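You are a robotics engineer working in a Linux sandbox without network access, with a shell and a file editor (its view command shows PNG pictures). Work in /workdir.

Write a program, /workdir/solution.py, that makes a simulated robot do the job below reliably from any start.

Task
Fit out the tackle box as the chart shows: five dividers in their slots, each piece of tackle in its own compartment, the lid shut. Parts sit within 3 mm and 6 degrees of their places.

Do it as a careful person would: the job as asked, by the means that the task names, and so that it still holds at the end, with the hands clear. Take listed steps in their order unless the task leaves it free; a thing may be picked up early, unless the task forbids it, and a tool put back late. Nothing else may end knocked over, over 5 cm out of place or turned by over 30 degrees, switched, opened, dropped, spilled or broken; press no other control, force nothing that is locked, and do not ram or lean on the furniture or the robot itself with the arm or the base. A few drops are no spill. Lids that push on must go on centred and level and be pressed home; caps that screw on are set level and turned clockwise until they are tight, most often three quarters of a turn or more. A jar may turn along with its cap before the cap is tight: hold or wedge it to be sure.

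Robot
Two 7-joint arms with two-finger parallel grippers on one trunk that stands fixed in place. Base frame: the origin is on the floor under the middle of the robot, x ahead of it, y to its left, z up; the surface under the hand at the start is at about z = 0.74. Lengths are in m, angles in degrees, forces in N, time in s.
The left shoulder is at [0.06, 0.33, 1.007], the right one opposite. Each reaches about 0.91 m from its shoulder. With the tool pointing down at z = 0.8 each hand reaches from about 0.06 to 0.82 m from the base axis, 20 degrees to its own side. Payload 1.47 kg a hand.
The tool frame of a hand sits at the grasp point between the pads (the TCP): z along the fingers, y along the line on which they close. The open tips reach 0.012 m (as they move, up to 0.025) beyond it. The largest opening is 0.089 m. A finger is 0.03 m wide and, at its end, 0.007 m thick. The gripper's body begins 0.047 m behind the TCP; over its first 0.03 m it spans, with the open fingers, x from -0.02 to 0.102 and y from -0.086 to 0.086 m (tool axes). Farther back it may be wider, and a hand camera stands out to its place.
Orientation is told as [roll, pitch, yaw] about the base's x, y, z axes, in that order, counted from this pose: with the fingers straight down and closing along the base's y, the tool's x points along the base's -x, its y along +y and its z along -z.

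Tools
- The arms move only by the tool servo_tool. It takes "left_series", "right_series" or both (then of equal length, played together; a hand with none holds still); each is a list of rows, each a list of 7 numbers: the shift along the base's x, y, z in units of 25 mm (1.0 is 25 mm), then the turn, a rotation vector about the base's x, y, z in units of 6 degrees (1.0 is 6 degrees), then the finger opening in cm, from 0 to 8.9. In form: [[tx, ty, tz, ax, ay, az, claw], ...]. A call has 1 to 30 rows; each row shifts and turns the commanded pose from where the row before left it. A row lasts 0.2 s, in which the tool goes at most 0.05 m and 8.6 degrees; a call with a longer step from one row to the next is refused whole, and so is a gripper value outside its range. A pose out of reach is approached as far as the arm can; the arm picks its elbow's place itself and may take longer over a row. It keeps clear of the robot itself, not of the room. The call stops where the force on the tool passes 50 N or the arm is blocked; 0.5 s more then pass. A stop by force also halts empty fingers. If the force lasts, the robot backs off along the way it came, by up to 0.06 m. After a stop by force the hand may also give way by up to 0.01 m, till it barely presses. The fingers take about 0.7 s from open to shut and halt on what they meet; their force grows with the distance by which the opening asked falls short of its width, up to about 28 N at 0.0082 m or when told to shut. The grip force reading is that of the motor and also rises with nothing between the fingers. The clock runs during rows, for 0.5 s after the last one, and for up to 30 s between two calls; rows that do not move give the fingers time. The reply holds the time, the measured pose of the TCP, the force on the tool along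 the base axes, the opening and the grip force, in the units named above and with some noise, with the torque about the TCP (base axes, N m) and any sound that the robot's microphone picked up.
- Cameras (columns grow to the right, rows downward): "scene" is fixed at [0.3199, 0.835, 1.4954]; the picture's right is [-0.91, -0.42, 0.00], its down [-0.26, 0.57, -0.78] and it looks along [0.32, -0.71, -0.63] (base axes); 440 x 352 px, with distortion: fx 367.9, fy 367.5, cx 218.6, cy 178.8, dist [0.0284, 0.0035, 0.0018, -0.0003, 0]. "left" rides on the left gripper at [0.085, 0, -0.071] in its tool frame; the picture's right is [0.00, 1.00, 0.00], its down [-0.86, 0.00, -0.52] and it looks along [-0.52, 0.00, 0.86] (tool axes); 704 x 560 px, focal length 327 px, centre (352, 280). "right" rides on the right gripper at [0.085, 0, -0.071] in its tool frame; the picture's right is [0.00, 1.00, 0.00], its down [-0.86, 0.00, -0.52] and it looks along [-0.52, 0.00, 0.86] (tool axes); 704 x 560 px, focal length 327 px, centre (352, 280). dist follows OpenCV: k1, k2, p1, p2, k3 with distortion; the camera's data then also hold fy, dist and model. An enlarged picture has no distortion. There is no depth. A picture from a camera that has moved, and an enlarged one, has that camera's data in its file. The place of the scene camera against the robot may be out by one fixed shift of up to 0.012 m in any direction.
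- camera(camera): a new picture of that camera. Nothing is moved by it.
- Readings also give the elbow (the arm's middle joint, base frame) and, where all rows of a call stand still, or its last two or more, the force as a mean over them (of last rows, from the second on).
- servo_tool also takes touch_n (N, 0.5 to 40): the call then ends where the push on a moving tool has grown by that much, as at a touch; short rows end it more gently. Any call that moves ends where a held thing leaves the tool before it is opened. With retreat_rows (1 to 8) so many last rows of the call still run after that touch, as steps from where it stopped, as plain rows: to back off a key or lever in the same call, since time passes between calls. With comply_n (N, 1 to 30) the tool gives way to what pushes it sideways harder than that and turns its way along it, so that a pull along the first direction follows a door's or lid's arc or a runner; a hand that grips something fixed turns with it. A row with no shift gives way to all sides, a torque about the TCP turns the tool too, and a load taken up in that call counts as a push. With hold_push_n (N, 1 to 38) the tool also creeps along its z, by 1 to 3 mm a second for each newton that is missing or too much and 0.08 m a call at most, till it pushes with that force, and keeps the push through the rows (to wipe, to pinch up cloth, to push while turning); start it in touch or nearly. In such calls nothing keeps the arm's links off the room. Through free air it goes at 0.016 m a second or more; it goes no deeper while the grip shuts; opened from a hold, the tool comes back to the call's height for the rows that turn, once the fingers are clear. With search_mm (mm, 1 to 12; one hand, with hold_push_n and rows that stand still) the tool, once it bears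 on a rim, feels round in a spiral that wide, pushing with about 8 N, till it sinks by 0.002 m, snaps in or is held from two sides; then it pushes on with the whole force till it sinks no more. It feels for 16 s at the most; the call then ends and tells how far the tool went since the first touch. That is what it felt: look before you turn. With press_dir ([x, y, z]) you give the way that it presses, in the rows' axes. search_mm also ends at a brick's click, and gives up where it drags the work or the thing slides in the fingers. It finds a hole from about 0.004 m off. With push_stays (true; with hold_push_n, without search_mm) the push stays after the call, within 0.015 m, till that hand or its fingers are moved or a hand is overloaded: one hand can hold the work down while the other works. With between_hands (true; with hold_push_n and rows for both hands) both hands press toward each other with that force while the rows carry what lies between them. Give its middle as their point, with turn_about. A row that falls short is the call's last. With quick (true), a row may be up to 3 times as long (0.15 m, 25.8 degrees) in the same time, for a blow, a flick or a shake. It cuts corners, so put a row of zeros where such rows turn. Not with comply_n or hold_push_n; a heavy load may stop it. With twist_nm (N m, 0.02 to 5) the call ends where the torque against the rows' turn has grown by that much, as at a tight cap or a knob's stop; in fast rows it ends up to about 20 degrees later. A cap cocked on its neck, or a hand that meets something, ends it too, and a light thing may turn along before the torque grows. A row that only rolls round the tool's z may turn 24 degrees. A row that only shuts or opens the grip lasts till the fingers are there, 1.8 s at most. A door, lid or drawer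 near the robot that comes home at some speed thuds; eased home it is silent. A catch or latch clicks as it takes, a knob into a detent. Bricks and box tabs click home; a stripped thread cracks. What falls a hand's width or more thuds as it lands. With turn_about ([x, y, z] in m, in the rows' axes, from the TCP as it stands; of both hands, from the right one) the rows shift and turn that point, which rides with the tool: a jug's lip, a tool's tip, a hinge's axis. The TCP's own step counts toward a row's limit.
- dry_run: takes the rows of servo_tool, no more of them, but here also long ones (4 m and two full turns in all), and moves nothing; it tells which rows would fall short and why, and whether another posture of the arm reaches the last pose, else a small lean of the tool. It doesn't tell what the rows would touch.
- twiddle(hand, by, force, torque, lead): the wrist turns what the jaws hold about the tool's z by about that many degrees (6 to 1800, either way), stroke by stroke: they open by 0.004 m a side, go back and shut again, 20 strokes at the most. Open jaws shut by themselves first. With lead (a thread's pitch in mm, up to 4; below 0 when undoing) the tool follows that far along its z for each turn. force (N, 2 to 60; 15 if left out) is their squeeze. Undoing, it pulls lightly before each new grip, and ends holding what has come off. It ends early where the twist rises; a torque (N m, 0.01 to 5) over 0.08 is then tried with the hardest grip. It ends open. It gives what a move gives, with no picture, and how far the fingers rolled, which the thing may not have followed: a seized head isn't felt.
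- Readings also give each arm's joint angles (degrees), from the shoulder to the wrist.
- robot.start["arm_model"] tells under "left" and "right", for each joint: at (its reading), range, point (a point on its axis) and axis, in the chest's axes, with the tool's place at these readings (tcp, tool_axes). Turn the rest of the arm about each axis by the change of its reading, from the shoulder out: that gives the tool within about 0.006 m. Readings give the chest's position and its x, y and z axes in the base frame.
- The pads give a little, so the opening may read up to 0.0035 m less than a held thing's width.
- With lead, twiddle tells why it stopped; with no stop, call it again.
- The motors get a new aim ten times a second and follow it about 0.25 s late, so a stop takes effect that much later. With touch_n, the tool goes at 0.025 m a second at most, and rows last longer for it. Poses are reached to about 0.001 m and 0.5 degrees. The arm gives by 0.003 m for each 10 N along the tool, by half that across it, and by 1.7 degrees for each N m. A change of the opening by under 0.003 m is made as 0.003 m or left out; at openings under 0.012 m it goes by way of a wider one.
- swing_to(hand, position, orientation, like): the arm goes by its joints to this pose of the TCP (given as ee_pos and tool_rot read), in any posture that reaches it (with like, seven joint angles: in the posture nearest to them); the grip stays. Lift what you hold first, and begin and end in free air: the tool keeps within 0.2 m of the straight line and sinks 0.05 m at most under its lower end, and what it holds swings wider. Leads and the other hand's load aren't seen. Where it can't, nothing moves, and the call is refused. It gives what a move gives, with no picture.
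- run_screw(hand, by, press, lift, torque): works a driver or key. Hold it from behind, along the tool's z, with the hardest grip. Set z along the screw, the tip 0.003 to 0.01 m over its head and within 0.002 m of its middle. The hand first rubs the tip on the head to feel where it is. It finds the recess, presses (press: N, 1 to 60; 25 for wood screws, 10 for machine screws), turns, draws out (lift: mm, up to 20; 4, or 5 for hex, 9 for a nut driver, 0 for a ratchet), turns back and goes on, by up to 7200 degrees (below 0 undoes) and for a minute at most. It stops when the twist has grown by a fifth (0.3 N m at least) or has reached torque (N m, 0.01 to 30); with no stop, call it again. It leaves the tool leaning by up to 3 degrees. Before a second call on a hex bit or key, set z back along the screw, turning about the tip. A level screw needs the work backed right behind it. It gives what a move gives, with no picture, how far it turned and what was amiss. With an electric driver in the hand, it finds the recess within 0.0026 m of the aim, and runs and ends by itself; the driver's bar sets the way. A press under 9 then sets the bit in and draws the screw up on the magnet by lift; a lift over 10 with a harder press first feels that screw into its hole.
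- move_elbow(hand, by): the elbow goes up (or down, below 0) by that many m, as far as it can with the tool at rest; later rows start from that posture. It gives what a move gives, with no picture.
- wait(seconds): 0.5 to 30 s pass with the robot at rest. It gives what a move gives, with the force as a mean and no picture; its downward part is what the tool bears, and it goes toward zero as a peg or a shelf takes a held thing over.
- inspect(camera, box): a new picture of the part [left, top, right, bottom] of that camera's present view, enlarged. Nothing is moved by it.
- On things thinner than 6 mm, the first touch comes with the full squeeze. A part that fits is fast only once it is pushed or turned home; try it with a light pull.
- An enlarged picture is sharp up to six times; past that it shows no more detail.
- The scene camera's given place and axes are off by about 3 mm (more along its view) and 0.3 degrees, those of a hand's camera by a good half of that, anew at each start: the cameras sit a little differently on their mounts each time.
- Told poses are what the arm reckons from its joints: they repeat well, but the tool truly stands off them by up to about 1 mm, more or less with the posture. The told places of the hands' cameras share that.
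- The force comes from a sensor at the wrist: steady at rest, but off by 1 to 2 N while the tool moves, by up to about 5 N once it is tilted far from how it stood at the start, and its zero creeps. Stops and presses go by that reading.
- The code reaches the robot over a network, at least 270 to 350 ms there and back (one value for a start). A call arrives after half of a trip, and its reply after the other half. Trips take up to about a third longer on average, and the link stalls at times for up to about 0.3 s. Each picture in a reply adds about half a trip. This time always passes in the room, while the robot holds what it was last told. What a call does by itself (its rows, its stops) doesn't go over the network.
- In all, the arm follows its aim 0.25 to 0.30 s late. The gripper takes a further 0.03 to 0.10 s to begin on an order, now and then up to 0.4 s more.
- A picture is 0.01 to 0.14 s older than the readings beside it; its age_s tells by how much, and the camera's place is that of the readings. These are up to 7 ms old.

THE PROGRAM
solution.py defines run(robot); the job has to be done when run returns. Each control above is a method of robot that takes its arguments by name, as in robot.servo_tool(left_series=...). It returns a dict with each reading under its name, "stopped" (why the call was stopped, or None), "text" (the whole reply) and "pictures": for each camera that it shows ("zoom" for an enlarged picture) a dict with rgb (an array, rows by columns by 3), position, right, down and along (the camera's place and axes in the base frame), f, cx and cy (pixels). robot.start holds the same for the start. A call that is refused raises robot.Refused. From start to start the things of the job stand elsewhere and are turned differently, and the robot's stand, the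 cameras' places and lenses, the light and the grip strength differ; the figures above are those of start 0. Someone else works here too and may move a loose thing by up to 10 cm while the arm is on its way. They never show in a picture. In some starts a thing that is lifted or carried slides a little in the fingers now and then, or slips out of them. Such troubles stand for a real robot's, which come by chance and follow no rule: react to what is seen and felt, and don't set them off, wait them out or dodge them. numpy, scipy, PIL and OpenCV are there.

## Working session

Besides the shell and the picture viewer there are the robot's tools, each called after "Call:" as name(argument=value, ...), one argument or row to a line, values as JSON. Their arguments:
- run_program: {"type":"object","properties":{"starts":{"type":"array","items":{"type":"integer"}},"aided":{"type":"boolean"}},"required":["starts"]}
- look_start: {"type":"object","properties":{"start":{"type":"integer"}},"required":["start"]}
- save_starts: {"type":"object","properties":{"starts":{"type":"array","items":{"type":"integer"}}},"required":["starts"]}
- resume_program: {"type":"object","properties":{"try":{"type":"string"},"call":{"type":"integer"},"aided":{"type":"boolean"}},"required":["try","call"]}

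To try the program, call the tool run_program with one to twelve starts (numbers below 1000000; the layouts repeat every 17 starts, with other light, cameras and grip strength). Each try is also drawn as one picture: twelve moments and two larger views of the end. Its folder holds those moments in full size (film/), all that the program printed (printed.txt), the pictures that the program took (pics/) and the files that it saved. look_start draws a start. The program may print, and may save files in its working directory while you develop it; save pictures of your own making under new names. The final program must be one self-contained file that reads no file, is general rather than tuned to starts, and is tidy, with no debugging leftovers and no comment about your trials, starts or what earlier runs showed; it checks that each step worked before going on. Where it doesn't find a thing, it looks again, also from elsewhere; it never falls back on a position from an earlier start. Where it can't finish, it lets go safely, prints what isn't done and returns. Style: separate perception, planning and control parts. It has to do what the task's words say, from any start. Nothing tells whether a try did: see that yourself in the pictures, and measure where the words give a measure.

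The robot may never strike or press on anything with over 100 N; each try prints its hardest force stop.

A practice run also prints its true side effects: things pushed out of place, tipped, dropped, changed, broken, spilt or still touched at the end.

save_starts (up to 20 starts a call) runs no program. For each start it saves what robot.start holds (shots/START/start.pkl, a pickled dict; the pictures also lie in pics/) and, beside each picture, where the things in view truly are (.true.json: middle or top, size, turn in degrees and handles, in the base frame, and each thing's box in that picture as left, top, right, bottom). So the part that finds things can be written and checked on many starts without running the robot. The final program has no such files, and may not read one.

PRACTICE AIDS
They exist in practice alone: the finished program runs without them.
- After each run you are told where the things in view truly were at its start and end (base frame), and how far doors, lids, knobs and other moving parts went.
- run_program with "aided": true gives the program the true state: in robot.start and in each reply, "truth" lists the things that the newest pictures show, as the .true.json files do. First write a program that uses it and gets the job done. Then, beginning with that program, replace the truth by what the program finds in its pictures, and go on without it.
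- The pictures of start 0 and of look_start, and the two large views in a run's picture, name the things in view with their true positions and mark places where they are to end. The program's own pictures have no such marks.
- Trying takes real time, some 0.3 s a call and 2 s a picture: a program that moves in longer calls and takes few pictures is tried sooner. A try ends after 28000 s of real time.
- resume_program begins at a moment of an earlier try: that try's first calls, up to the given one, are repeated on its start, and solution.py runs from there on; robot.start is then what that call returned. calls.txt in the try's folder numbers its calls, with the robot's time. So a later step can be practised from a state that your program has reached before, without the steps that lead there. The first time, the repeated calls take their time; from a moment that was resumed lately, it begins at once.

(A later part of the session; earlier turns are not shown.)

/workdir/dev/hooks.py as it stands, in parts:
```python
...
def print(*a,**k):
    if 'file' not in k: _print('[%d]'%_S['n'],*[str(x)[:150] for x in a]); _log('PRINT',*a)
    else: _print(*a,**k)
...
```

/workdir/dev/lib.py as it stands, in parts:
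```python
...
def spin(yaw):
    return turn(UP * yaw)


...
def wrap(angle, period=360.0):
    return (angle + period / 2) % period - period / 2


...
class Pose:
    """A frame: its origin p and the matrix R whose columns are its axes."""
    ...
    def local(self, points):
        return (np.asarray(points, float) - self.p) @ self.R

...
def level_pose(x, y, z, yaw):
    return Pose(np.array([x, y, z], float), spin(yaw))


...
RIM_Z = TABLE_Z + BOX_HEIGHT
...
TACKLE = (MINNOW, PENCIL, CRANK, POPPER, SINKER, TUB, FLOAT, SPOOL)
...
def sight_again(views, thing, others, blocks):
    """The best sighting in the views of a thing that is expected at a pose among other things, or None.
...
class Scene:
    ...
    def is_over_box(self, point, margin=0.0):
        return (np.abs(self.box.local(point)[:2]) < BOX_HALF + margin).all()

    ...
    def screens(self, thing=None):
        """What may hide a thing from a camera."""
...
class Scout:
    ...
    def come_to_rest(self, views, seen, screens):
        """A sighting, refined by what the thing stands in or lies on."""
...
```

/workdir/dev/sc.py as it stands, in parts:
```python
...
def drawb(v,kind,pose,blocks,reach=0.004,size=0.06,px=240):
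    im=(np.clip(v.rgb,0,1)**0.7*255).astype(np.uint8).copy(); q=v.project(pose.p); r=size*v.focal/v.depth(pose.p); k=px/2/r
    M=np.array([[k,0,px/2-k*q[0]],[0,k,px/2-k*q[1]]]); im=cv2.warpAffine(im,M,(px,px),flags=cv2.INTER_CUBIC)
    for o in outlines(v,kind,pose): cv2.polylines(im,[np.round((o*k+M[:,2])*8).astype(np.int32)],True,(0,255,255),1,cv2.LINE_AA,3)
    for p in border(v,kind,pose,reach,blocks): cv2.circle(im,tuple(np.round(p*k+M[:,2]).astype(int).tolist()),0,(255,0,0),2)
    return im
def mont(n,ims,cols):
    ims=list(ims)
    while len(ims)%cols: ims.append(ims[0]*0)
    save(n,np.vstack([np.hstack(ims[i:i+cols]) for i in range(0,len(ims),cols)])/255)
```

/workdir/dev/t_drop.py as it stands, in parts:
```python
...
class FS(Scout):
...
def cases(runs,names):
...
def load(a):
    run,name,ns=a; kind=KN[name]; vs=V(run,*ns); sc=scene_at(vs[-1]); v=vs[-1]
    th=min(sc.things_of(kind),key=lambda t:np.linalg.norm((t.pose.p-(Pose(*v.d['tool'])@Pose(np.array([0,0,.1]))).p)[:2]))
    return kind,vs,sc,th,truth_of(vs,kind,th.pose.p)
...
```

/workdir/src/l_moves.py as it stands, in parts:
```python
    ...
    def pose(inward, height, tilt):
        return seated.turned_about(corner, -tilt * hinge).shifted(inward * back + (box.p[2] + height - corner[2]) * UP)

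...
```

```bash
cd /workdir && cat > dev/t_inbox.py <<'EOF'
from t_drop import *
# in-box estimate vs truth, in the box frame
def one2(a):
    kind,vs,sc,th,t=load(a)
    if not t or not sc.is_over_box(np.array(t['centre'])) or t['centre'][2]>.758: return None
    b=[x for v in vs for x in v.d['truth'] if x['name']=='tackle box']
    if not b: return None
    s=sight_again(vs,th,sc.things,sc.screens(th))
    if s is None: return None
    s=FS(sc).come_to_rest(vs,s,sc.screens(th))
    tb=level_pose(*b[0]['centre'][:2],RIM_Z,b[0]['yaw']+90)
    e=(sc.box.local(s.pose.p)-tb.local(t['centre']))*1000
    return a,e[0],e[1],0 if kind.form=='round' else wrap(s.pose.yaw-t['yaw']-180),s.match,t['tilt']
if __name__=='__main__':
    runs=sys.argv[2:] or '031_start20 031_start21 031_start22 031_start23 031_start24 032_start25 032_start26 032_start34 032_start20 033_start27 033_start29 033_start31 033_start32 033_start33 036_start35 036_start37 036_start49'.split()
    names=[k.name for k in TACKLE] if sys.argv[1]=='all' else sys.argv[1].split(',')
    with mp.Pool(2) as p: R=[r for r in p.map(one2,list(cases(runs,names))) if r]
    for n in names:
        A=np.array([r[1:] for r in R if r[0][1]==n])
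        print('%-12s n%d mean'%(n,len(A)),A[:,:4].mean(0).round(1),'sd',A[:,:3].std(0).round(1),'y:',' '.join('%.0f'%x for x in A[:,1]),'x:',' '.join('%.0f'%x for x in A[:,0]))
    import pickle; pickle.dump(R,open('/tmp/inbox.pkl','wb'))
EOF
time python3 dev/t_inbox.py all; cat src/l_moves.py
```

```text
minnow       n16 mean [ 0.9 -1.2  0.2  0.8] sd [1.3 1.1 0.7] y: -2 -1 0 -2 -3 -1 1 -2 -0 -1 -3 -1 -2 -2 -2 1 x: 1 2 4 1 0 1 -1 -0 -0 2 0 3 1 -0 -1 1
pencil       n19 mean [ 0.4  0.9 -0.7  0.8] sd [0.9 1.1 0.4] y: 3 1 2 2 -1 2 -1 -0 -0 1 0 1 1 0 1 3 0 1 1 x: 1 1 1 2 -1 1 -1 -0 -1 1 0 0 1 -0 1 -1 -0 0 1
crank        n25 mean [-0.7  0.4 -6.4  0.8] sd [ 1.   1.4 34.8] y: 1 2 -2 -0 -0 2 1 2 -0 -1 -1 1 -1 0 -0 2 0 3 1 -2 -0 -1 -1 2 2 x: -2 -2 -1 0 -3 -1 -3 -1 -0 -0 -1 -1 1 -1 -2 1 0 -0 -2 1 2 0 -1 -1 -1
popper       n16 mean [-0.3 -1.4  0.1  0.9] sd [1.3 1.6 1. ] y: -3 0 -0 -1 0 -2 -3 -3 -0 -2 -3 -1 -3 1 -3 1 x: 1 -0 0 1 0 -0 -1 -1 1 -1 -2 -2 2 -2 1 -3
sinker       n18 mean [-2.   2.4  0.   0.7] sd [1.7 1.6 0. ] y: 3 -1 -0 3 3 5 4 1 2 3 4 -0 2 1 4 3 2 2 x: -2 -5 1 -3 -2 -2 -5 -4 -3 -1 -2 1 -2 -0 -3 -3 1 -1
bead tub     n17 mean [-0.6  0.4  0.   0.8] sd [1.5 1.1 0. ] y: 1 2 1 0 -1 -1 -0 0 2 2 1 -0 -1 1 1 -1 -1 x: -0 -1 -3 -3 0 1 1 -2 0 2 -2 -2 -2 1 -1 -0 1
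float        n16 mean [-0.2 -2.3  0.2  0.8] sd [0.5 0.7 0.7] y: -3 -2 -3 -2 -3 -3 -2 -0 -2 -2 -2 -2 -2 -3 -3 -2 x: -1 0 1 -0 -1 -0 -0 -0 1 1 -1 -1 -1 -0 -1 0
leader spool n16 mean [-0.7  0.2  0.   0.9] sd [1.6 1.1 0. ] y: 1 -1 2 1 -1 -1 -1 2 -1 2 1 -1 1 -1 1 1 x: 1 1 1 -1 -3 -2 -1 -2 2 1 -1 1 -3 -3 -1 0

def is_alike(tool, other):
    shift, angle = tool.apart(other)
    return shift < 0.012 and angle < 12


def hover_pose(tool, load, height):
    """The tool pose raised until both its fingers and its load are that high over the rim."""
    lowest = min(load.points(tool)[:, 2].min(), finger_points(tool, load.width)[:, 2].min())
    return tool.raised(max(RIM_Z + height - lowest, 0.002))


def straight_entry(release, load):
    """Tool poses that lower a piece of tackle. Once the fingers are inside, they give up the margin at their side."""
    length = np.linalg.norm(release.shift)
    back = release.shift * min(length, 0.0012) / max(length, 1e-6)
    return [hover_pose(release.tool, load, 0.004), release.tool.raised(0.004), release.tool.shifted(-back)]


def tilted_entry(seated, load, box):
    """Tool poses that lead a divider into its slot.

    It fits its lane too closely to go straight in. One corner dips in first, well clear of the front wall, and is
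    brought up against that wall; then the divider is turned upright and goes down.
    """
    divider, back, hinge = seated @ load.pose, box.R[:, 0], box.R[:, 1]
    corner = divider.p - DIVIDER.half[0] * back - DIVIDER.half[2] * UP

    def pose(inward, height, tilt):
        return seated.turned_about(corner, -tilt * hinge).shifted(inward * back + (box.p[2] + height - corner[2]) * UP)

    stages = [pose(0.0018, 0.005, 8), pose(0.0018, -0.003, 8), pose(-0.0009, -0.0035, 8), pose(-0.0012, -0.004, 0),
              pose(-0.0005, -0.009, 0)]
    return [stage for stage in stages for _ in range(2)] + [seated.shifted(-0.0005 * back)]


def slide_between(start, end, count=5):
    """Poses that lead from one pose to another by a straight shift and a steady turn."""
    angle = turn_vector(end.R @ start.R.T)
    return [start.turned(angle * part).shifted((end.p - start.p) * part) for part in np.linspace(0, 1, count)]


def crest_of(thing):
    """The middle of a thing's top."""
    points = thing.pose.apply(thing.kind.points)
    top = points[:, 2].max()
    return np.array([*points[points[:, 2] > top - 0.001, :2].mean(0), top])


def open_places(reach, thing, scene):
    """Costs and poses near by to which a thing can be drawn; those in which it can be gripped are the cheap ones.

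    A long thing rolls when it is drawn sideways, so it is rather turned or drawn nearly along its length.
    """
    kind, pose, box = thing.kind, thing.pose, scene.box
    near, is_long = nearby(scene.obstacles(thing), pose.p, 0.3), kind.form == "long"
    ways = (20, -20, 160, -160, 0, 180, 90, -90) if is_long else range(0, 360, 45)
    goals = [(150 * length + 8 * (is_long and abs(way) == 90), pose.shifted(length * spin(pose.yaw + way)[:, 0]))
             for way, length in product(ways, (0.012, 0.025, 0.04))]
    if scene.is_over_box(pose.p):
        aligned = pose.turned(UP * wrap(box.yaw + 90 - pose.yaw, 180)) if is_long else pose
        inward = -wrap(box.local(pose.p)[0], LANE_PITCH)
        goals += [(150 * abs(along), aligned.shifted(box.R @ [inward, along, 0]))
                  for along in (0, -0.005, 0.005, -0.012, 0.012)]
    else:
        goals = [goal for goal in goals if scene.room(np.array([2 * goal[1].p - pose.p]))[0] > 0.01]
        goals += [(abs(angle) / 15, pose.turned_about(crest_of(thing), UP * angle))
                  for angle in (-18, 18, -35, 35) if is_long]
    heights = pose.apply(kind.rough_skin)[:, 2]
    upper = kind.rough_skin[heights > heights.min() + 0.002]
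    margin = min(clearance(pose.apply(upper), near), 0) - 0.001
    good = 0
    for cost, goal in sorted(goals, key=lambda goal: goal[0]):
        if good < 6 and (goal.apart(pose)[0] > 0.003 or goal.apart(pose)[1] > 5) and all(
                is_clear(step.apply(upper), near, margin) for step in slide_between(pose, goal)):
            ease = next(plan_grasps(reach, Sighting(kind, goal), near), None)
            good += ease is not None
            yield min(cost + ease[0], 24) if ease else 32 - cost, goal


def plan_drags(reach, thing, goals, obstacles):
    """The ways, best first, to draw a thing to one of the goals with the shut fingers pressed on its top.

    Each is the goal and the tool's poses on the way.
    """
    crest, near, presses = crest_of(thing), nearby(obstacles, thing.pose.p, 0.3), []
    is_long = thing.kind.form == "long"
    for yaw, pitch, roll in product(range(0, 360, 45), (0, -15, 15, -30, 30), (0, -15, 15)):
        tool = tool_pose(crest, yaw + is_long * thing.pose.yaw, pitch, roll)
        tips = finger_points(tool, 0.0)
        tool = tool.shifted(crest - tips[tips[:, 2] < tips[:, 2].min() + 0.0005].mean(0))
        askew = 2 * abs(np.sin(np.radians(yaw))) + 20 * is_long * abs(tool.R[:, 2] @ thing.pose.R[:, 1])
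        cost = reach.strain(tool.raised(0.02)) + 2 * lean_cost(tool.R[2, 2]) + askew
        presses += [(cost + 300 * abs(aside), tool.shifted(aside * tool.R[:, 0]))
                    for aside in ((0,) if pitch else (0, -0.005, 0.005, -0.01, 0.01))]

    def work_out(tool, goal):
        way = [step @ thing.pose.inverse() @ tool for step in slide_between(thing.pose, goal)]
        if all(is_clear(finger_points(pose, 0.0), near, 0.0005) and is_clear(body_points(pose, 0.0), near, 0.006)
               for pose in [*way, tool.raised(0.012), tool.raised(0.03)]):
            return 0.0, (goal, way)
        return None

    options = [(press[0] + cost, press[1], goal) for press, (cost, goal) in product(presses, goals)]
    return (result for _, result in in_order(options, work_out))


def plan_box_draw(reach, box):
    """Tool poses for shut fingers that hook behind the box's front wall and draw it near; none if it is near enough."""
    excess = np.linalg.norm((box.p - reach.shoulder)[:2]) - BOX_REACH
    if excess < 0:
        return []
    hook = tool_pose(box.apply([lane_x(0), 0, tip_reach(0.0) - 0.009]), box.yaw - 90 * reach.sign)
    return [hook, hook.shifted(-(0.016 + min(excess + 0.025, 0.07)) * box.R[:, 0])]


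def fork_pose(box, angle, lean, side_lean, yaw, gap, offset):
    """The tool pose with the lid's tab between the fingers, offset from their middle toward the far finger.

    The fingers close across the hinge. They lean forward, toward the box, and sideways about their closing line. The
    more squarely they point at the lid, the farther they have to reach past the tab to get behind it.
    """
    axes = box.R @ turn([0, -lean, 0]) @ turn([side_lean, 0, 0]) @ spin(yaw) @ FINGERS_DOWN
    far, forward = box.R @ turn([0, -lean, 0]) @ [1, 0, 0], box.R @ turn([0, -lean, 0]) @ -UP
    tips = np.array([[side * 0.015, 0, tip_reach(gap)] for side in (-1, 1)]) @ axes.T
    leading = tips[np.argmax(tips @ forward)] * min(abs(side_lean) / 20, 0.6) + tips.mean(0) * max(
        1 - abs(side_lean) / 20, 0.4)
    depth = np.interp(angle, (15, 60), (0.009, 0.013)) + np.interp(angle + lean, (130, 145, 155), (0, 0.005, 0.012))
    depth -= ((tips - leading) @ forward).max()
    tab = lid_frame(box, angle).apply([-TAB_END, 0, 0.0015])
    return Pose(tab + depth * forward - offset * far - leading, axes)


def plan_lid_ways(reach, box, angle):
    """Costs and lists of (tool pose, opening) that lead the lid from an angle to shut.

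    The far finger draws the lid past the upright; from there on it rests on the near finger.
    """
    angles = [angle, *np.arange(angle, 12, -2.5), *np.arange(12, -2.5, -1.5)]
    for first, last, side, yaw in product((10, 20, 30), (55, 42), (0, 15, 30), (-90, 90)):
        way = []
        for number, now in enumerate(angles):
            lean = np.interp(now, (10, 80, 110), (last, max(first - 10, 15), first))
            gap = np.interp(now, (88, 118), (0.018, 0.085 if first > 15 else 0.06))
            offset = np.interp(now, (66, 76), (-1, 1)) * (gap / 2 - 0.003) - (0.01 if number == 0 else 0)
            way.append((fork_pose(box, now, lean, -side * reach.sign, yaw, gap, offset), gap))
        if hand_clearance(*way[0], lid_blocks(box, angle)) > 0.003:
            strain = max(reach.strain(pose) for pose, _ in way[::5])
            if strain < np.inf:
                yield strain + (first / 10) ** 2 + side / 6 + (55 - last) / 6, way
real	4m29.967s
user	6m24.530s
sys	0m2.133s
```

```bash
cd /workdir && for k in minnow pencil crank popper sinker float "bead tub" "leader spool"; do echo "== $k"; grep -h "choose $k" runs/037_*/log.txt | grep -v None | sed 's/.*open //' | awk '$NF!="" {printf "%s z%s %s d%s s%s; ", $1, substr($3,length($3)-2), $5, $7, $9}'; echo; done; sed -n 1,213p src/m_control.py
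```

```text
== minnow
31/12.6 z772 l7 d2 s0; 25/12.6 z772 l7 d2 s0; 31/12.6 z772 l7 d2 s0; 31/12.6 z772 l7 d2 s0; 17/9.5 z772 l7 d2 s5; 31/12.6 z772 l7 d2 s0; 38/20.4 z768 l0 d0 s0; 31/12.6 z772 l7 d2 s0; 31/12.6 z772 l7 d2 s0; 31/12.6 z772 l7 d2 s0; 31/12.6 z777 l11 d5 s1; 
== pencil
34/15.5 z777 l7 d6 s3; 34/15.5 z777 l7 d6 s3; 34/15.5 z777 l7 d6 s3; 34/15.5 z777 l7 d6 s3; 34/15.5 z777 l7 d6 s3; 34/15.5 z777 l7 d6 s3; 34/15.5 z777 l7 d6 s3; 34/15.5 z777 l7 d6 s3; 21/16.9 z783 l15 d9 s0; 25/20.5 z781 l29 d0 s0; 25/20.5 z783 l25 d0 s0; 34/15.5 z777 l7 d6 s3; 34/15.5 z777 l7 d6 s3; 
== crank
40/22.1 z781 l0 d10 s2; 40/22.1 z781 l0 d10 s2; 40/22.1 z781 l0 d10 s2; 40/22.1 z781 l0 d10 s1; 40/22.1 z781 l0 d10 s2; 40/22.1 z781 l0 d10 s2; 40/22.1 z781 l0 d10 s1; 40/22.0 z785 l34 d10 s0; 
== popper
15/10.3 z772 l3 d0 s4; 32/14.3 z771 l0 d0 s0; 32/14.3 z771 l0 d0 s0; 32/14.3 z772 l7 d3 s0; 41/22.7 z770 l10 d0 s0; 32/14.3 z771 l0 d0 s0; 32/14.1 z775 l24 d0 s0; 32/14.3 z771 l0 d0 s0; 32/14.3 z771 l0 d0 s0; 32/14.3 z771 l0 d0 s0; 
== sinker
40/22.3 z784 l0 d10 s0; 40/22.3 z784 l0 d10 s0; 40/22.3 z784 l0 d10 s0; 40/22.3 z784 l0 d10 s0; 40/22.3 z784 l0 d10 s0; 40/22.3 z784 l0 d10 s0; 40/22.3 z784 l0 d10 s0; 40/22.3 z784 l0 d10 s0; 
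== float
35/17.3 z774 l3 d0 s0; 36/17.6 z771 l0 d0 s0; 36/17.6 z771 l0 d0 s0; 36/17.6 z771 l0 d0 s0; 36/17.6 z771 l0 d0 s0; 26/8.3 z771 l0 d0 s0; 36/17.6 z774 l10 d0 s0; 35/17.3 z779 l9 d3 s3; 
== bead tub
44/26.0 z797 l0 d10 s0; 44/26.0 z797 l0 d10 s0; 44/26.0 z770 l32 d3 s0; 44/26.0 z771 l41 d6 s0; 44/26.0 z797 l0 d10 s0; 44/26.0 z797 l0 d10 s0; 44/26.0 z771 l23 d0 s0; 44/26.0 z797 l0 d10 s0; 44/26.0 z797 l0 d10 s0; 42/24.0 z774 l45 d5 s0; 43/24.5 z771 l32 d3 s0; 44/26.0 z797 l0 d10 s0; 44/26.0 z800 l8 d12 s0; 
== leader spool
60/42.0 z774 l0 d0 s0; 60/42.0 z774 l0 d0 s0; 60/42.0 z774 l0 d0 s0; 60/42.0 z774 l0 d0 s0; 60/42.0 z774 l0 d0 s0; 60/42.0 z775 l10 d0 s0; 60/42.0 z774 l0 d0 s0; 60/42.0 z782 l18 d5 s0; 

# ======================================================================================================================
# Control
# ======================================================================================================================

ROW_SHIFT, ROW_TURN, MAX_ROWS = 0.025, 6.0, 30
HOME_JOINTS = [-20.0, -30.0, 0.0, 139.0, 0.0, 71.0, -160.0]


class Setback(Exception):
    """A step that didn't work out; the job goes on from what is seen next."""


class Lost(Setback):
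    """A thing that was looked for everywhere."""


class Rig:
    """The robot with its latest readings and its two hands."""

    def __init__(self, robot):
        self.robot = robot
        self.readings = dict(robot.start)
        self.hands = self.left, self.right = Hand(self, "left"), Hand(self, "right")

    def call(self, control, **arguments):
        try:
            reply = getattr(self.robot, control)(**arguments)
        except self.robot.Refused as refusal:
            raise Setback(f"{control} was refused: {refusal}") from refusal
        if control != "dry_run":
            self.readings.update(reply)
        return reply


class Hand:
    """One arm with its gripper and camera."""

    def __init__(self, rig, side):
        self.rig, self.side = rig, side
        self.sign = 1 if side == "left" else -1
        self.reach = Reach.of(rig.readings, side)
        self.first_picture = rig.readings["pictures"].get(side) or self.picture()
        self.white = np.ones(3, np.float32)
        self.mount_error = Pose()
        self.asked_gap = WIDE_OPEN
        self.load = None

    def reading(self, name):
        return self.rig.readings[f"{self.side}_{name}"]

    @property
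    def other(self):
        return self.rig.right if self is self.rig.left else self.rig.left

    @property
    def pose(self):
        angles = Rotation.from_euler("xyz", self.reading("tool_rot"), degrees=True)
        return Pose(np.array(self.reading("ee_pos"), float), angles.as_matrix() @ FINGERS_DOWN)

    @property
    def gap(self):
        return float(self.reading("finger_gap"))

    @property
    def blocks(self):
        return hand_blocks(self.pose, self.gap)

    @property
    def wound_yaw(self):
        """The tool's yaw, counted on through full turns as the last joint counts it."""
        expected = heading(self.pose.p - self.reading("elbow")) + self.sign * (180 + self.reading("joint angles")[6])
        return expected + wrap(lean_and_yaw(self.pose.R)[1] - expected)

    def picture(self):
        return self.rig.call("camera", camera=self.side)["pictures"][self.side]

    def look(self, at=None, zoom=1.0):
        """A new view; with a zoom, of the part of the picture round a point."""
        if at is None:
            picture = self.picture()
        else:
            size = np.array(self.first_picture["rgb"].shape[1::-1])
            local = (self.pose @ CAMERA).local(at)
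            middle = local[:2] / local[2] * self.first_picture["f"] + size / 2
            corner = np.clip(middle - size / zoom / 2, 0, size - size / zoom)
            box = [int(value) for value in (*corner, *(corner + size / zoom))]
            picture = self.rig.call("inspect", camera=self.side, box=box)["pictures"]["zoom"]
        return View(picture, self.side, self.mount_error, self.white, self.blocks + self.other.blocks)

    def rows(self, poses, gaps):
        return [[*map(float, (end.p - start.p) / ROW_SHIFT), *map(float, turn_vector(end.R @ start.R.T) / ROW_TURN),
                 100 * float(min(gap, WIDE_OPEN))] for start, end, gap in zip([self.pose, *poses], poses, gaps)]

    def play(self, poses, gaps, **options):
        """Goes through the poses, one a row; gives why it was stopped, or None."""
        for first in range(0, len(poses), MAX_ROWS):
            rows = self.rows(poses[first:first + MAX_ROWS], gaps[first:first + MAX_ROWS])
            self.asked_gap = rows[-1][-1] / 100
            reply = self.rig.call("servo_tool", **{f"{self.side}_series": rows}, **options)
            if reply["stopped"] or self.pose.apart(poses[first + len(rows) - 1])[0] > 0.008:
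                return reply["stopped"] or "the arm fell short"
        return None

    def move(self, *goals, gap=None, step=0.04, **options):
        poses = self.reach.sweep(self.pose, self.wound_yaw, goals, step, min(7.5, step * 400))
        return self.play(poses, [self.asked_gap if gap is None else gap] * len(poses), **options)

    def grip(self, gap):
        self.play([self.pose], [gap])

    def can_reach(self, *goals):
        poses = self.reach.sweep(self.pose, self.wound_yaw, goals, 0.3, 60.0)
        reply = self.rig.call("dry_run", **{f"{self.side}_series": self.rows(poses, [self.asked_gap] * len(poses))})
        return "fall short" not in reply["text"]

    def holds(self, width):
        """Whether the shut fingers have stopped on a thing of about that width."""
        return max(0.6 * width - 0.002, 0.0012) < self.gap < width + 0.006

    def check_load(self):
        if self.load is not None and not self.holds(self.load.width):
            raise Setback(f"the {self.load.kind.name} slipped out")


class Mover:
    """Takes the hands from place to place round what stands on the table."""

    def __init__(self, rig, scene):
        self.rig, self.scene = rig, scene

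    def route(self, hand, goal, gap):
        obstacles = self.scene.obstacles() + [block.grown(0.015) for block in hand.other.blocks]
        return plan_route(hand.reach, hand.pose, hand.wound_yaw, goal, max(gap, hand.gap), obstacles, hand.load)

    def travel(self, hand, goal, gap=None):
        """Takes a hand to a goal; if it doesn't get there, again with its partner parked, then from a new posture."""
        gap = hand.asked_gap if gap is None else gap
        self.make_room(hand, goal)
        for number in range(3):
            route = self.route(hand, goal, gap)
            stopped = hand.move(*route, gap=gap) if route else "it has no free way"
            hand.check_load()
            shift, angle = hand.pose.apart(goal)
            if shift < 0.004 and angle < 3:
                return
            if number == 0 and hand.other.load is None:
                self.park(hand.other)
            elif number == 1 and route:
                self.park(hand, afresh=True)
        raise Setback(f"the {hand.side} hand didn't arrive: {stopped}")

    def travel_to_any(self, hand, goals, gap):
        """Goes to the first of the goals that the arm can reach, and gives its number."""
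        for afresh, (number, goal) in product((False, True), enumerate(goals)):
            if afresh and number == 0:
                self.park(hand, afresh)
            self.make_room(hand, goal)
            route = self.route(hand, goal, gap)
            if route and hand.can_reach(*route):
                self.travel(hand, goal, gap)
                return number
        raise Setback(f"the {hand.side} hand can't get where it should")

    @staticmethod
    def is_in_the_way(other, hand, goal):
        """Whether the other hand, at a pose, would hinder a hand at its goal."""
        return (hand.sign * (other.p[1] - goal.p[1]) > -0.08
                or hand_clearance(goal, WIDE_OPEN, hand_blocks(other, WIDE_OPEN), 0.06) < 0.05)

    def make_room(self, hand, goal):
        if hand.other.load is None and self.is_in_the_way(hand.other.pose, hand, goal):
            self.park(hand.other)

    @staticmethod
    def home(hand):
        return tool_pose([0.36, 0.46 * hand.sign, 1.0], 40 * hand.sign)

    def is_parked(self, hand):
        return hand.pose.apart(self.home(hand))[0] < 0.02

    def park(self, hand, afresh=False):
        """Takes a hand to its side of the robot; afresh, or if its joints don't let it get there, in a new posture."""
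        home = self.home(hand)
        if not self.is_parked(hand):
            hand.move(*(self.route(hand, home, hand.asked_gap) or [hand.pose.raised(0.1), home]))
        if not self.is_parked(hand):
            hand.move(hand.pose.at_height(max(hand.pose.p[2], home.p[2])))
        if (afresh or not self.is_parked(hand)) and hand.pose.p[2] > home.p[2] - 0.1:
            self.rig.call("swing_to", hand=hand.side, position=home.p.tolist(), like=HOME_JOINTS,
                          orientation=[0.0, 0.0, float(lean_and_yaw(home.R)[1])])

    def unwind(self, hand):
        """Brings the elbow back over the arm's line, from which it drifts until the shoulder's joint is at its end."""
        if abs(hand.reading("joint angles")[2]) > 55:
            self.park(hand, afresh=True)

    def is_posted(self, hand, bearings):
        return any(hand.pose.apart(post)[0] < 0.04 for post in watch_posts(self.scene.box, hand.sign, bearings))

    def post(self, hand, bearings):
        """Brings a hand to where its camera watches the box."""
        if not self.is_posted(hand, bearings):
            self.travel_to_any(hand, watch_posts(self.scene.box, hand.sign, bearings), WIDE_OPEN)

    def stand_by(self, hand, goal, bearings):
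        """Has the other hand watch the box, or park if it would hinder this hand's way to a goal there."""
        posts = watch_posts(self.scene.box, hand.other.sign, bearings)
        if posts and not self.is_in_the_way(posts[0], hand, goal):
            self.post(hand.other, bearings)
        else:
            self.park(hand.other)
```

```bash
cd /workdir && cat > dev/t_tab.py <<'EOF'
from t_drop import *
def one2(a):
    kind,vs,sc,th,t=load(a)
    if not t or sc.is_over_box(np.array(t['centre'])): return None
    s=sight_again(vs,th,sc.things,sc.screens(th))
    if s is None: return None
    s=FS(sc).come_to_rest(vs,s,sc.screens(th))
    e=spin(-s.pose.yaw)@(s.pose.p-t['centre'])*1000
    return a,e[0],e[1],e[2],s.match
if __name__=='__main__':
    runs='031_start20 031_start21 031_start22 031_start23 031_start24 032_start25 032_start26 032_start34 033_start27 033_start29 033_start31 033_start32 036_start35 036_start37'.split()
    names=sys.argv[1].split(',')
    with mp.Pool(2) as p: R=[r for r in p.map(one2,list(cases(runs,names))) if r]
    for n in names:
        A=np.array([r[1:] for r in R if r[0][1]==n])
        print('%-12s n%d med'%(n,len(A)),np.median(A,0).round(1),'sd',A[:,:3].std(0).round(1),'along:',' '.join('%.0f'%x for x in A[:,0]))
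EOF
time python3 dev/t_tab.py minnow,pencil,crank,popper,float
cat > dev/t_show.py <<'EOF'
from t_drop import *
import pickle
R=pickle.load(open('/tmp/inbox.pkl','rb')); ims=[]
for name in sys.argv[1].split(','):
    for r in sorted([r for r in R if r[0][1]==name],key=lambda r:-np.hypot(r[1],r[2]))[:int(sys.argv[2])]:
        kind,vs,sc,th,t=load(r[0]); bl=sc.screens(th); s=FS(sc).come_to_rest(vs,sight_again(vs,th,sc.things,bl),bl)
        print(r[0],np.round(r[1:4],1)); ims+=[drawb(v,kind,s.pose,bl,0.004,0.035 if kind.form=='round' else .06,260) for v in vs]
mont('dev/a.png',ims,6)
EOF
python3 dev/t_show.py sinker,popper,float,minnow 3
```

```text
minnow       n18 med [-1.3 -0.8  0.   0.9] sd [0.7 1.  0.2] along: -1 -1 -1 -1 -3 -1 -2 -1 -2 -2 -2 -2 -2 -1 0 -2 -1 -1
pencil       n16 med [-0.2 -0.3  0.   0.9] sd [0.8 0.5 0.2] along: 1 1 -0 0 -1 0 -1 -0 -0 2 -0 -1 1 -1 -1 -0
crank        n15 med [1.2 0.9 0.  0.9] sd [0.5 0.8 0.2] along: 0 1 2 2 1 0 2 1 2 1 1 1 1 1 1
popper       n18 med [-0.2 -0.1  0.   0.9] sd [0.7 1.1 0. ] along: -1 1 -1 -0 -1 1 0 1 1 -0 -1 -0 -1 -0 -1 1 -0 0
float        n16 med [-0.   0.1 -0.5  0.8] sd [0.7 0.5 0.4] along: 0 1 1 -0 -1 1 -0 -0 -1 -1 -0 0 0 1 0 -0
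('032_start26', 'sinker', [355, 358]) [-4.9  3.9  0. ]
('032_start25', 'sinker', [310, 313]) [-2.1  5.1  0. ]
('031_start21', 'sinker', [453, 456]) [-4.9 -0.6  0. ]
('033_start31', 'popper', [308, 311]) [-1.8 -3.2  2.4]
('036_start35', 'popper', [260, 263]) [ 1.8 -3.2 -0.2]
('031_start21', 'popper', [298, 301]) [ 1.1 -3.4 -1.1]
('031_start23', 'float', [279, 282]) [ 0.7 -3.2  0.5]
('031_start21', 'float', [363, 366]) [-0.6 -3.2 -0.3]
('032_start26', 'float', [433, 436]) [-0.2 -3.1 -1.2]
('031_start23', 'minnow', [359, 363]) [ 3.5  0.3 -0.3]
('033_start32', 'minnow', [583, 586]) [ 3.1 -0.9 -0.3]
('032_start25', 'minnow', [175, 178]) [ 0.4 -2.9 -0.4]
real	1m59.779s
user	2m54.069s
sys	0m0.804s
```

View /workdir/dev/a.png

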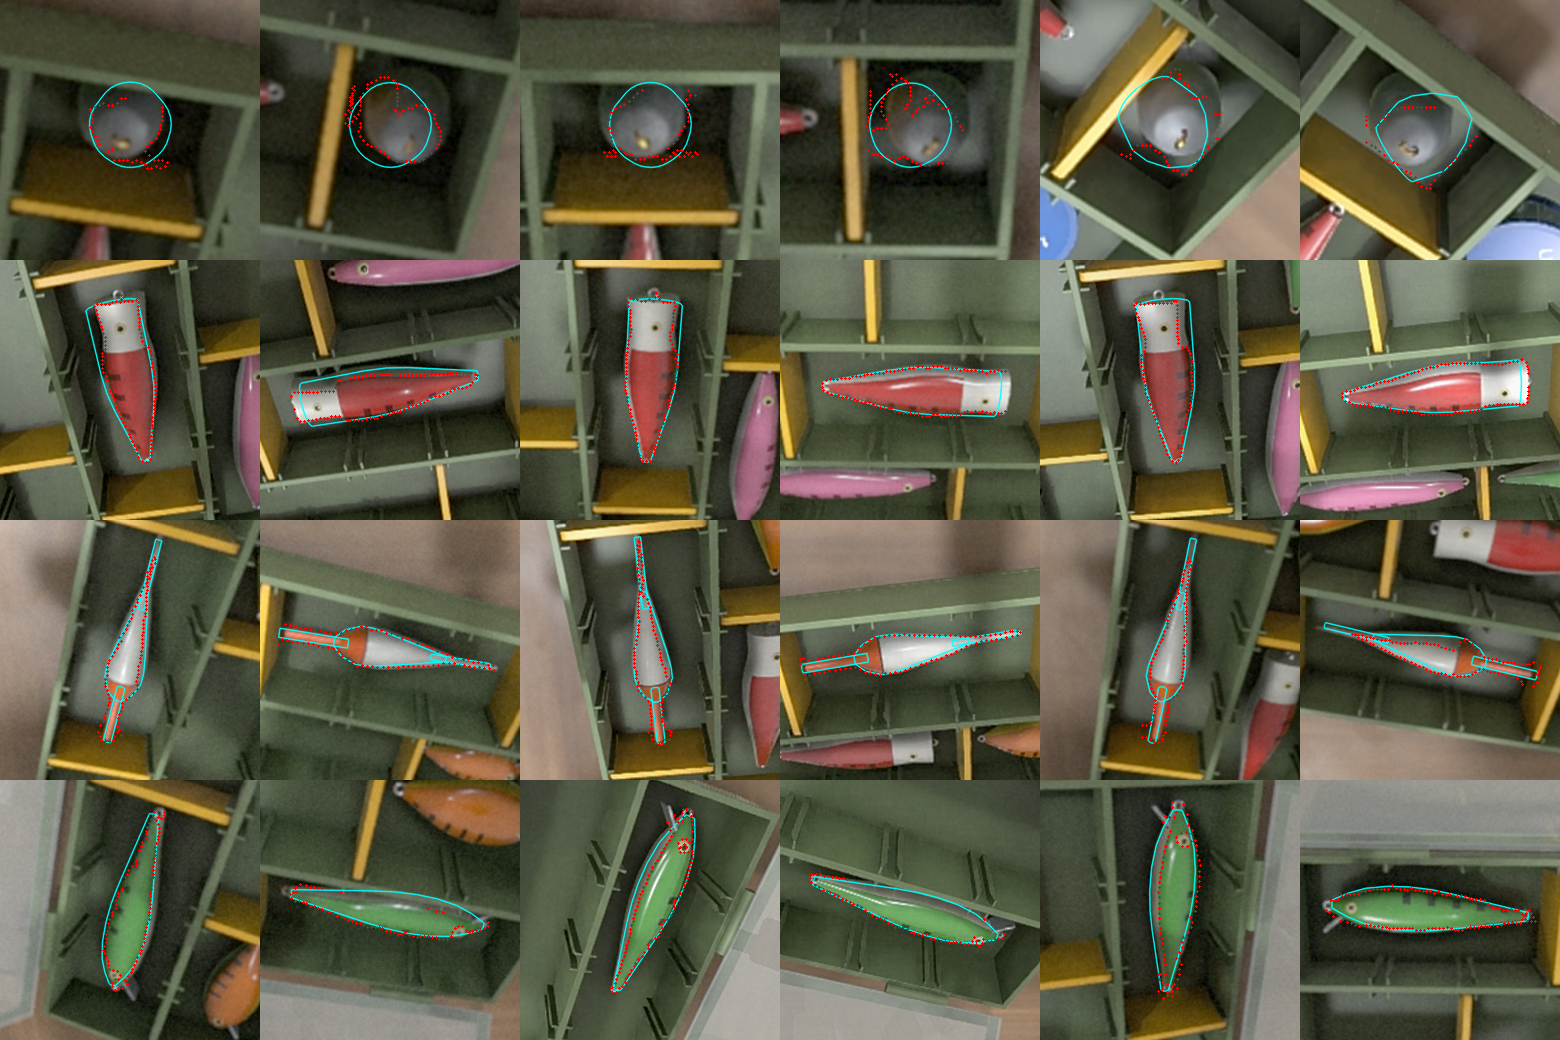

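```bash
cd /workdir && grep -H "^END" runs/03[1-6]_*/printed.txt | sed 's/runs.//; s/.printed.txt:END//; s/_start/_/; s/ t[0-9]*//g; s/lid.*//' | cut -c1-200
```

```text
031_21 min -1,1,1 y1 | pen 1,2,1 y0 | cra 2,1,1 y-2 | pop -0,1,1 y-2 | bea 0,-1,1 | flo 0,1,0 y0 | lea -2,0,1 
031_22 min -1,1,1 y0 | pen 0,0,1 y0 | cra -0,-1,1 y2 | pop -1,-0,1 y-1 | sin -1,-0,0 | bea 1,-0,1 | flo -0,0,0 y0 | lea -1,-0,1 
031_23 min -0,0,1 y1 | pen 1,3,1 y1 | cra -0,0,1 y-1 | pop -0,0,1 y-1 | bea 2,0,1 | flo 1,-0,0 y0 | lea -2,1,1 
031_24 min 1,5,1 y1 | pen 2,3,1 y0 | cra 3,1,1 y1 | pop 0,3,1 y1 | sin 1,1,0 | bea -4,-2,1 | flo -0,-1,0 y1 | lea 1,-0,1 
031_34 min -51,1,2 y-4 | pen 2,4,1 y0 | cra -16,-440,9 y5 | pop -3,-410,-3 y-83 | sin 37,-265,8 | bea -25,-484,9 | flo 203,-207,-4 y-150 | lea 129,-99,9 
032_20 min 1,-0,1 y1 | pen 1,2,1 y1 | cra -0,-1,1 y-7 | pop -0,0,1 y0 | bea 1,0,1 | flo 1,-1,0 y0 | lea 1,0,1 
032_25 min 1,-0,1 y-2 | pen 3,2,1 y-2 | cra 2,-2,1 y-1 | pop 0,-2,1 y1 | sin 1,-0,0 | bea -1,-3,1 | flo -0,0,0 y-1 | lea 1,-1,1 
032_26 min -1,1,1 y-1 | pen 0,4,1 y3 | cra -1,-2,1 y3 | pop -0,0,1 y1 | sin 1,-1,0 | bea -1,1,1 | flo -0,-1,0 y1 | lea 1,-1,1 
032_34 min 1,2,2 y-4 | pen 1,5,1 y0 | cra 2,1,1 y0 | pop 0,3,1 y-1 | bea -2,1,1 | flo 1,1,0 y-2 | lea -2,-0,1 
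033_27 min 1,-0,1 y-2 | pen 0,-1,2 y0 | cra 4,1,1 y2 | pop -0,1,1 y1 | sin -2,1,0 | bea -2,1,1 | flo 0,-2,0 y0 | lea -0,-1,1 
033_28 min 1,2,1 y-2 | pen 2,0,1 y-2 | cra -1,1,1 y-1 | pop -0,4,1 y2 | bea -4,-3,1 | flo -1,1,0 y0 | lea 1,1,1 
033_29 min 1,1,1 y0 | pen -2,1,1 y0 | cra 0,-3,1 y-2 | pop -0,-0,1 y-1 | bea 2,1,1 | flo -2,-2,0 y-2 | lea -0,0,1 
033_31 min 1,1,1 y-1 | pen 1,3,1 y0 | cra 1,-1,1 y3 | pop 1,1,1 y-1 | bea 1,1,1 | flo 1,-2,0 y0 | lea 1,-1,1 
033_32 min 1,2,1 y-2 | pen -2,-0,1 y-1 | cra 1,1,1 y2 | pop 10,-44,33 y62 | sin -1,-0,0 | bea -2,1,1 | flo 0,-0,0 y0 | lea -1,2,1 
033_33 min 2,-0,1 y-2 | pen 1,0,1 y2 | cra -0,2,1 y-176 | pop 0,3,1 y0 | sin -0,-5,-1 | bea 1,0,1 | flo 1,-1,0 y-1 | lea 1,0,1 
034_11 min -218,-272,-3 y-136 | pen -66,-175,9 y-3 | cra -29,-426,9 y-3 | pop 154,-270,-0 y-1 | sin 25,-259,8 | bea -121,-392,-3 | flo -91,-157,-4 y-90 | lea 173,-330,7 
034_28 min -218,-272,-3 y-136 | pen -66,-175,9 y-3 | cra -29,-426,9 y-3 | pop -3,2,4 y5 | sin 25,-259,8 | bea -121,-392,-3 | flo -91,-157,-4 y-90 | lea 173,-330,7 
036_35 min 1,1,1 y-2 | pen 1,-1,1 y1 | cra 1,-1,1 y-1 | pop 0,3,1 y1 | bea -1,0,1 | flo 1,0,0 y-1 | lea 1,-1,1 
036_37 min -1,2,1 y1 | pen 5,2,1 y-3 | cra 1,-2,1 y-1 | pop 0,1,1 y-1 | bea 0,-1,1 | flo -2,1,0 y-2 | lea 1,0,1 
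036_45 min 1,2,1 y-4 | pen -1,-0,1 y0 | cra 1,-1,1 y-2 | pop -0,-0,1 y-1 | sin 0,-1,0 | flo -0,4,0 y-2 | lea -0,0,1 
036_49 min 2,0,1 y-3 | pen 1,3,1 y-1 | cra 1,-1,1 y-2 | pop 2,2,1 y-1 | bea -1,-1,1 | flo -1,-0,0 y-2 | lea 0,-1,1 
```

```bash
cd /workdir && cat > dev/ib.py <<'EOF'
from t_drop import *
import pickle
def prep(r):
    kind,vs,sc,th,t=load(r[0]); bl=sc.screens(th); s=FS(sc).come_to_rest(vs,sight_again(vs,th,sc.things,bl),bl)
    b=[x for v in vs for x in v.d['truth'] if x['name']=='tackle box'][0]
    return r[0],s.pose.p,s.pose.R
def get(c):
    kind,vs,sc,th,t=load(c[0]); b=[x for v in vs for x in v.d['truth'] if x['name']=='tackle box'][0]
    def err(pose):
        e=sc.box.R.T@((pose.p-sc.box.p)-(np.array(t['centre'])-[*b['centre'][:2],RIM_Z]))*1000
        return e[0],e[1],0 if kind.form=='round' else wrap(pose.yaw-t['yaw']-180,180)
    return kind,vs,sc,sc.screens(th),Pose(c[1],c[2]),err
def evaluate(methods,names):
    C=[c for c in pickle.load(open('/workdir/dev/ib.pkl','rb')) if c[0][1] in names]
    global _M; _M=methods
    with mp.Pool(2) as p: R=p.map(_one,C)
    for n in names:
        for i,m in enumerate(methods):
            A=np.array([r[i] for c,r in zip(C,R) if c[0][1]==n])
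            print('%-8s %-10s mean %5.1f %5.1f %5.1f sd %4.1f %4.1f %4.1f max %.1f'%(n[:8],m,*A.mean(0),*A.std(0),np.hypot(A[:,0],A[:,1]).max()))
    return C,R
def _one(c):
    kind,vs,sc,bl,pose,err=get(c)
    return [err(f(vs,kind,pose,bl)) for f in _M.values()]
if __name__=='__main__':
    R=pickle.load(open('/tmp/inbox.pkl','rb'))
    with mp.Pool(2) as p: pickle.dump(p.map(prep,R),open('/workdir/dev/ib.pkl','wb'))
    evaluate({'now':lambda vs,k,p,bl:p},[k.name for k in TACKLE])
EOF
time python3 dev/ib.py; python3 dev/t_show.py "bead tub,leader spool,crank,pencil" 3
```

```text
minnow   now        mean   0.8  -1.2   0.2 sd  1.5  1.0  0.7 max 3.8
pencil   now        mean   0.4   0.9  -0.7 sd  0.7  1.1  0.4 max 3.9
crank    now        mean  -0.7   0.4   0.8 sd  1.1  1.4  1.4 max 3.9
popper   now        mean  -0.3  -1.4   0.1 sd  1.3  1.6  1.0 max 3.7
sinker   now        mean  -2.2   2.4   0.0 sd  1.7  1.6  0.0 max 5.9
bead tub now        mean  -0.7   0.3   0.0 sd  1.3  1.1  0.0 max 2.8
float    now        mean  -0.1  -2.2   0.2 sd  0.6  0.8  0.7 max 3.8
leader s now        mean  -0.8   0.3   0.0 sd  1.4  1.3  0.0 max 3.1
('031_start23', 'bead tub', [459, 462]) [-2.9  1.   0. ]
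('031_start24', 'bead tub', [340, 343]) [-2.6  0.5  0. ]
('032_start20', 'bead tub', [372, 375]) [0.2 2.5 0. ]
('033_start33', 'leader spool', [707, 710]) [-3.2  1.   0. ]
('032_start20', 'leader spool', [433, 436]) [-2.5  1.7  0. ]
('036_start35', 'leader spool', [391, 394]) [-2.7 -1.1  0. ]
('033_start33', 'crank', [490, 494]) [  -0.2    3.3 -176.6]
('031_start21', 'crank', [267, 270]) [-1.5  2.5  1.2]
('032_start25', 'crank', [234, 237]) [-2.7  0.9  2.2]
('036_start35', 'pencil', [183, 186]) [-0.6  3.1 -0.4]
('031_start21', 'pencil', [220, 223]) [ 1.4  2.5 -1.5]
('031_start24', 'pencil', [203, 206]) [ 2.   1.9 -1.1]
real	1m16.845s
user	2m28.248s
sys	0m1.249s
```

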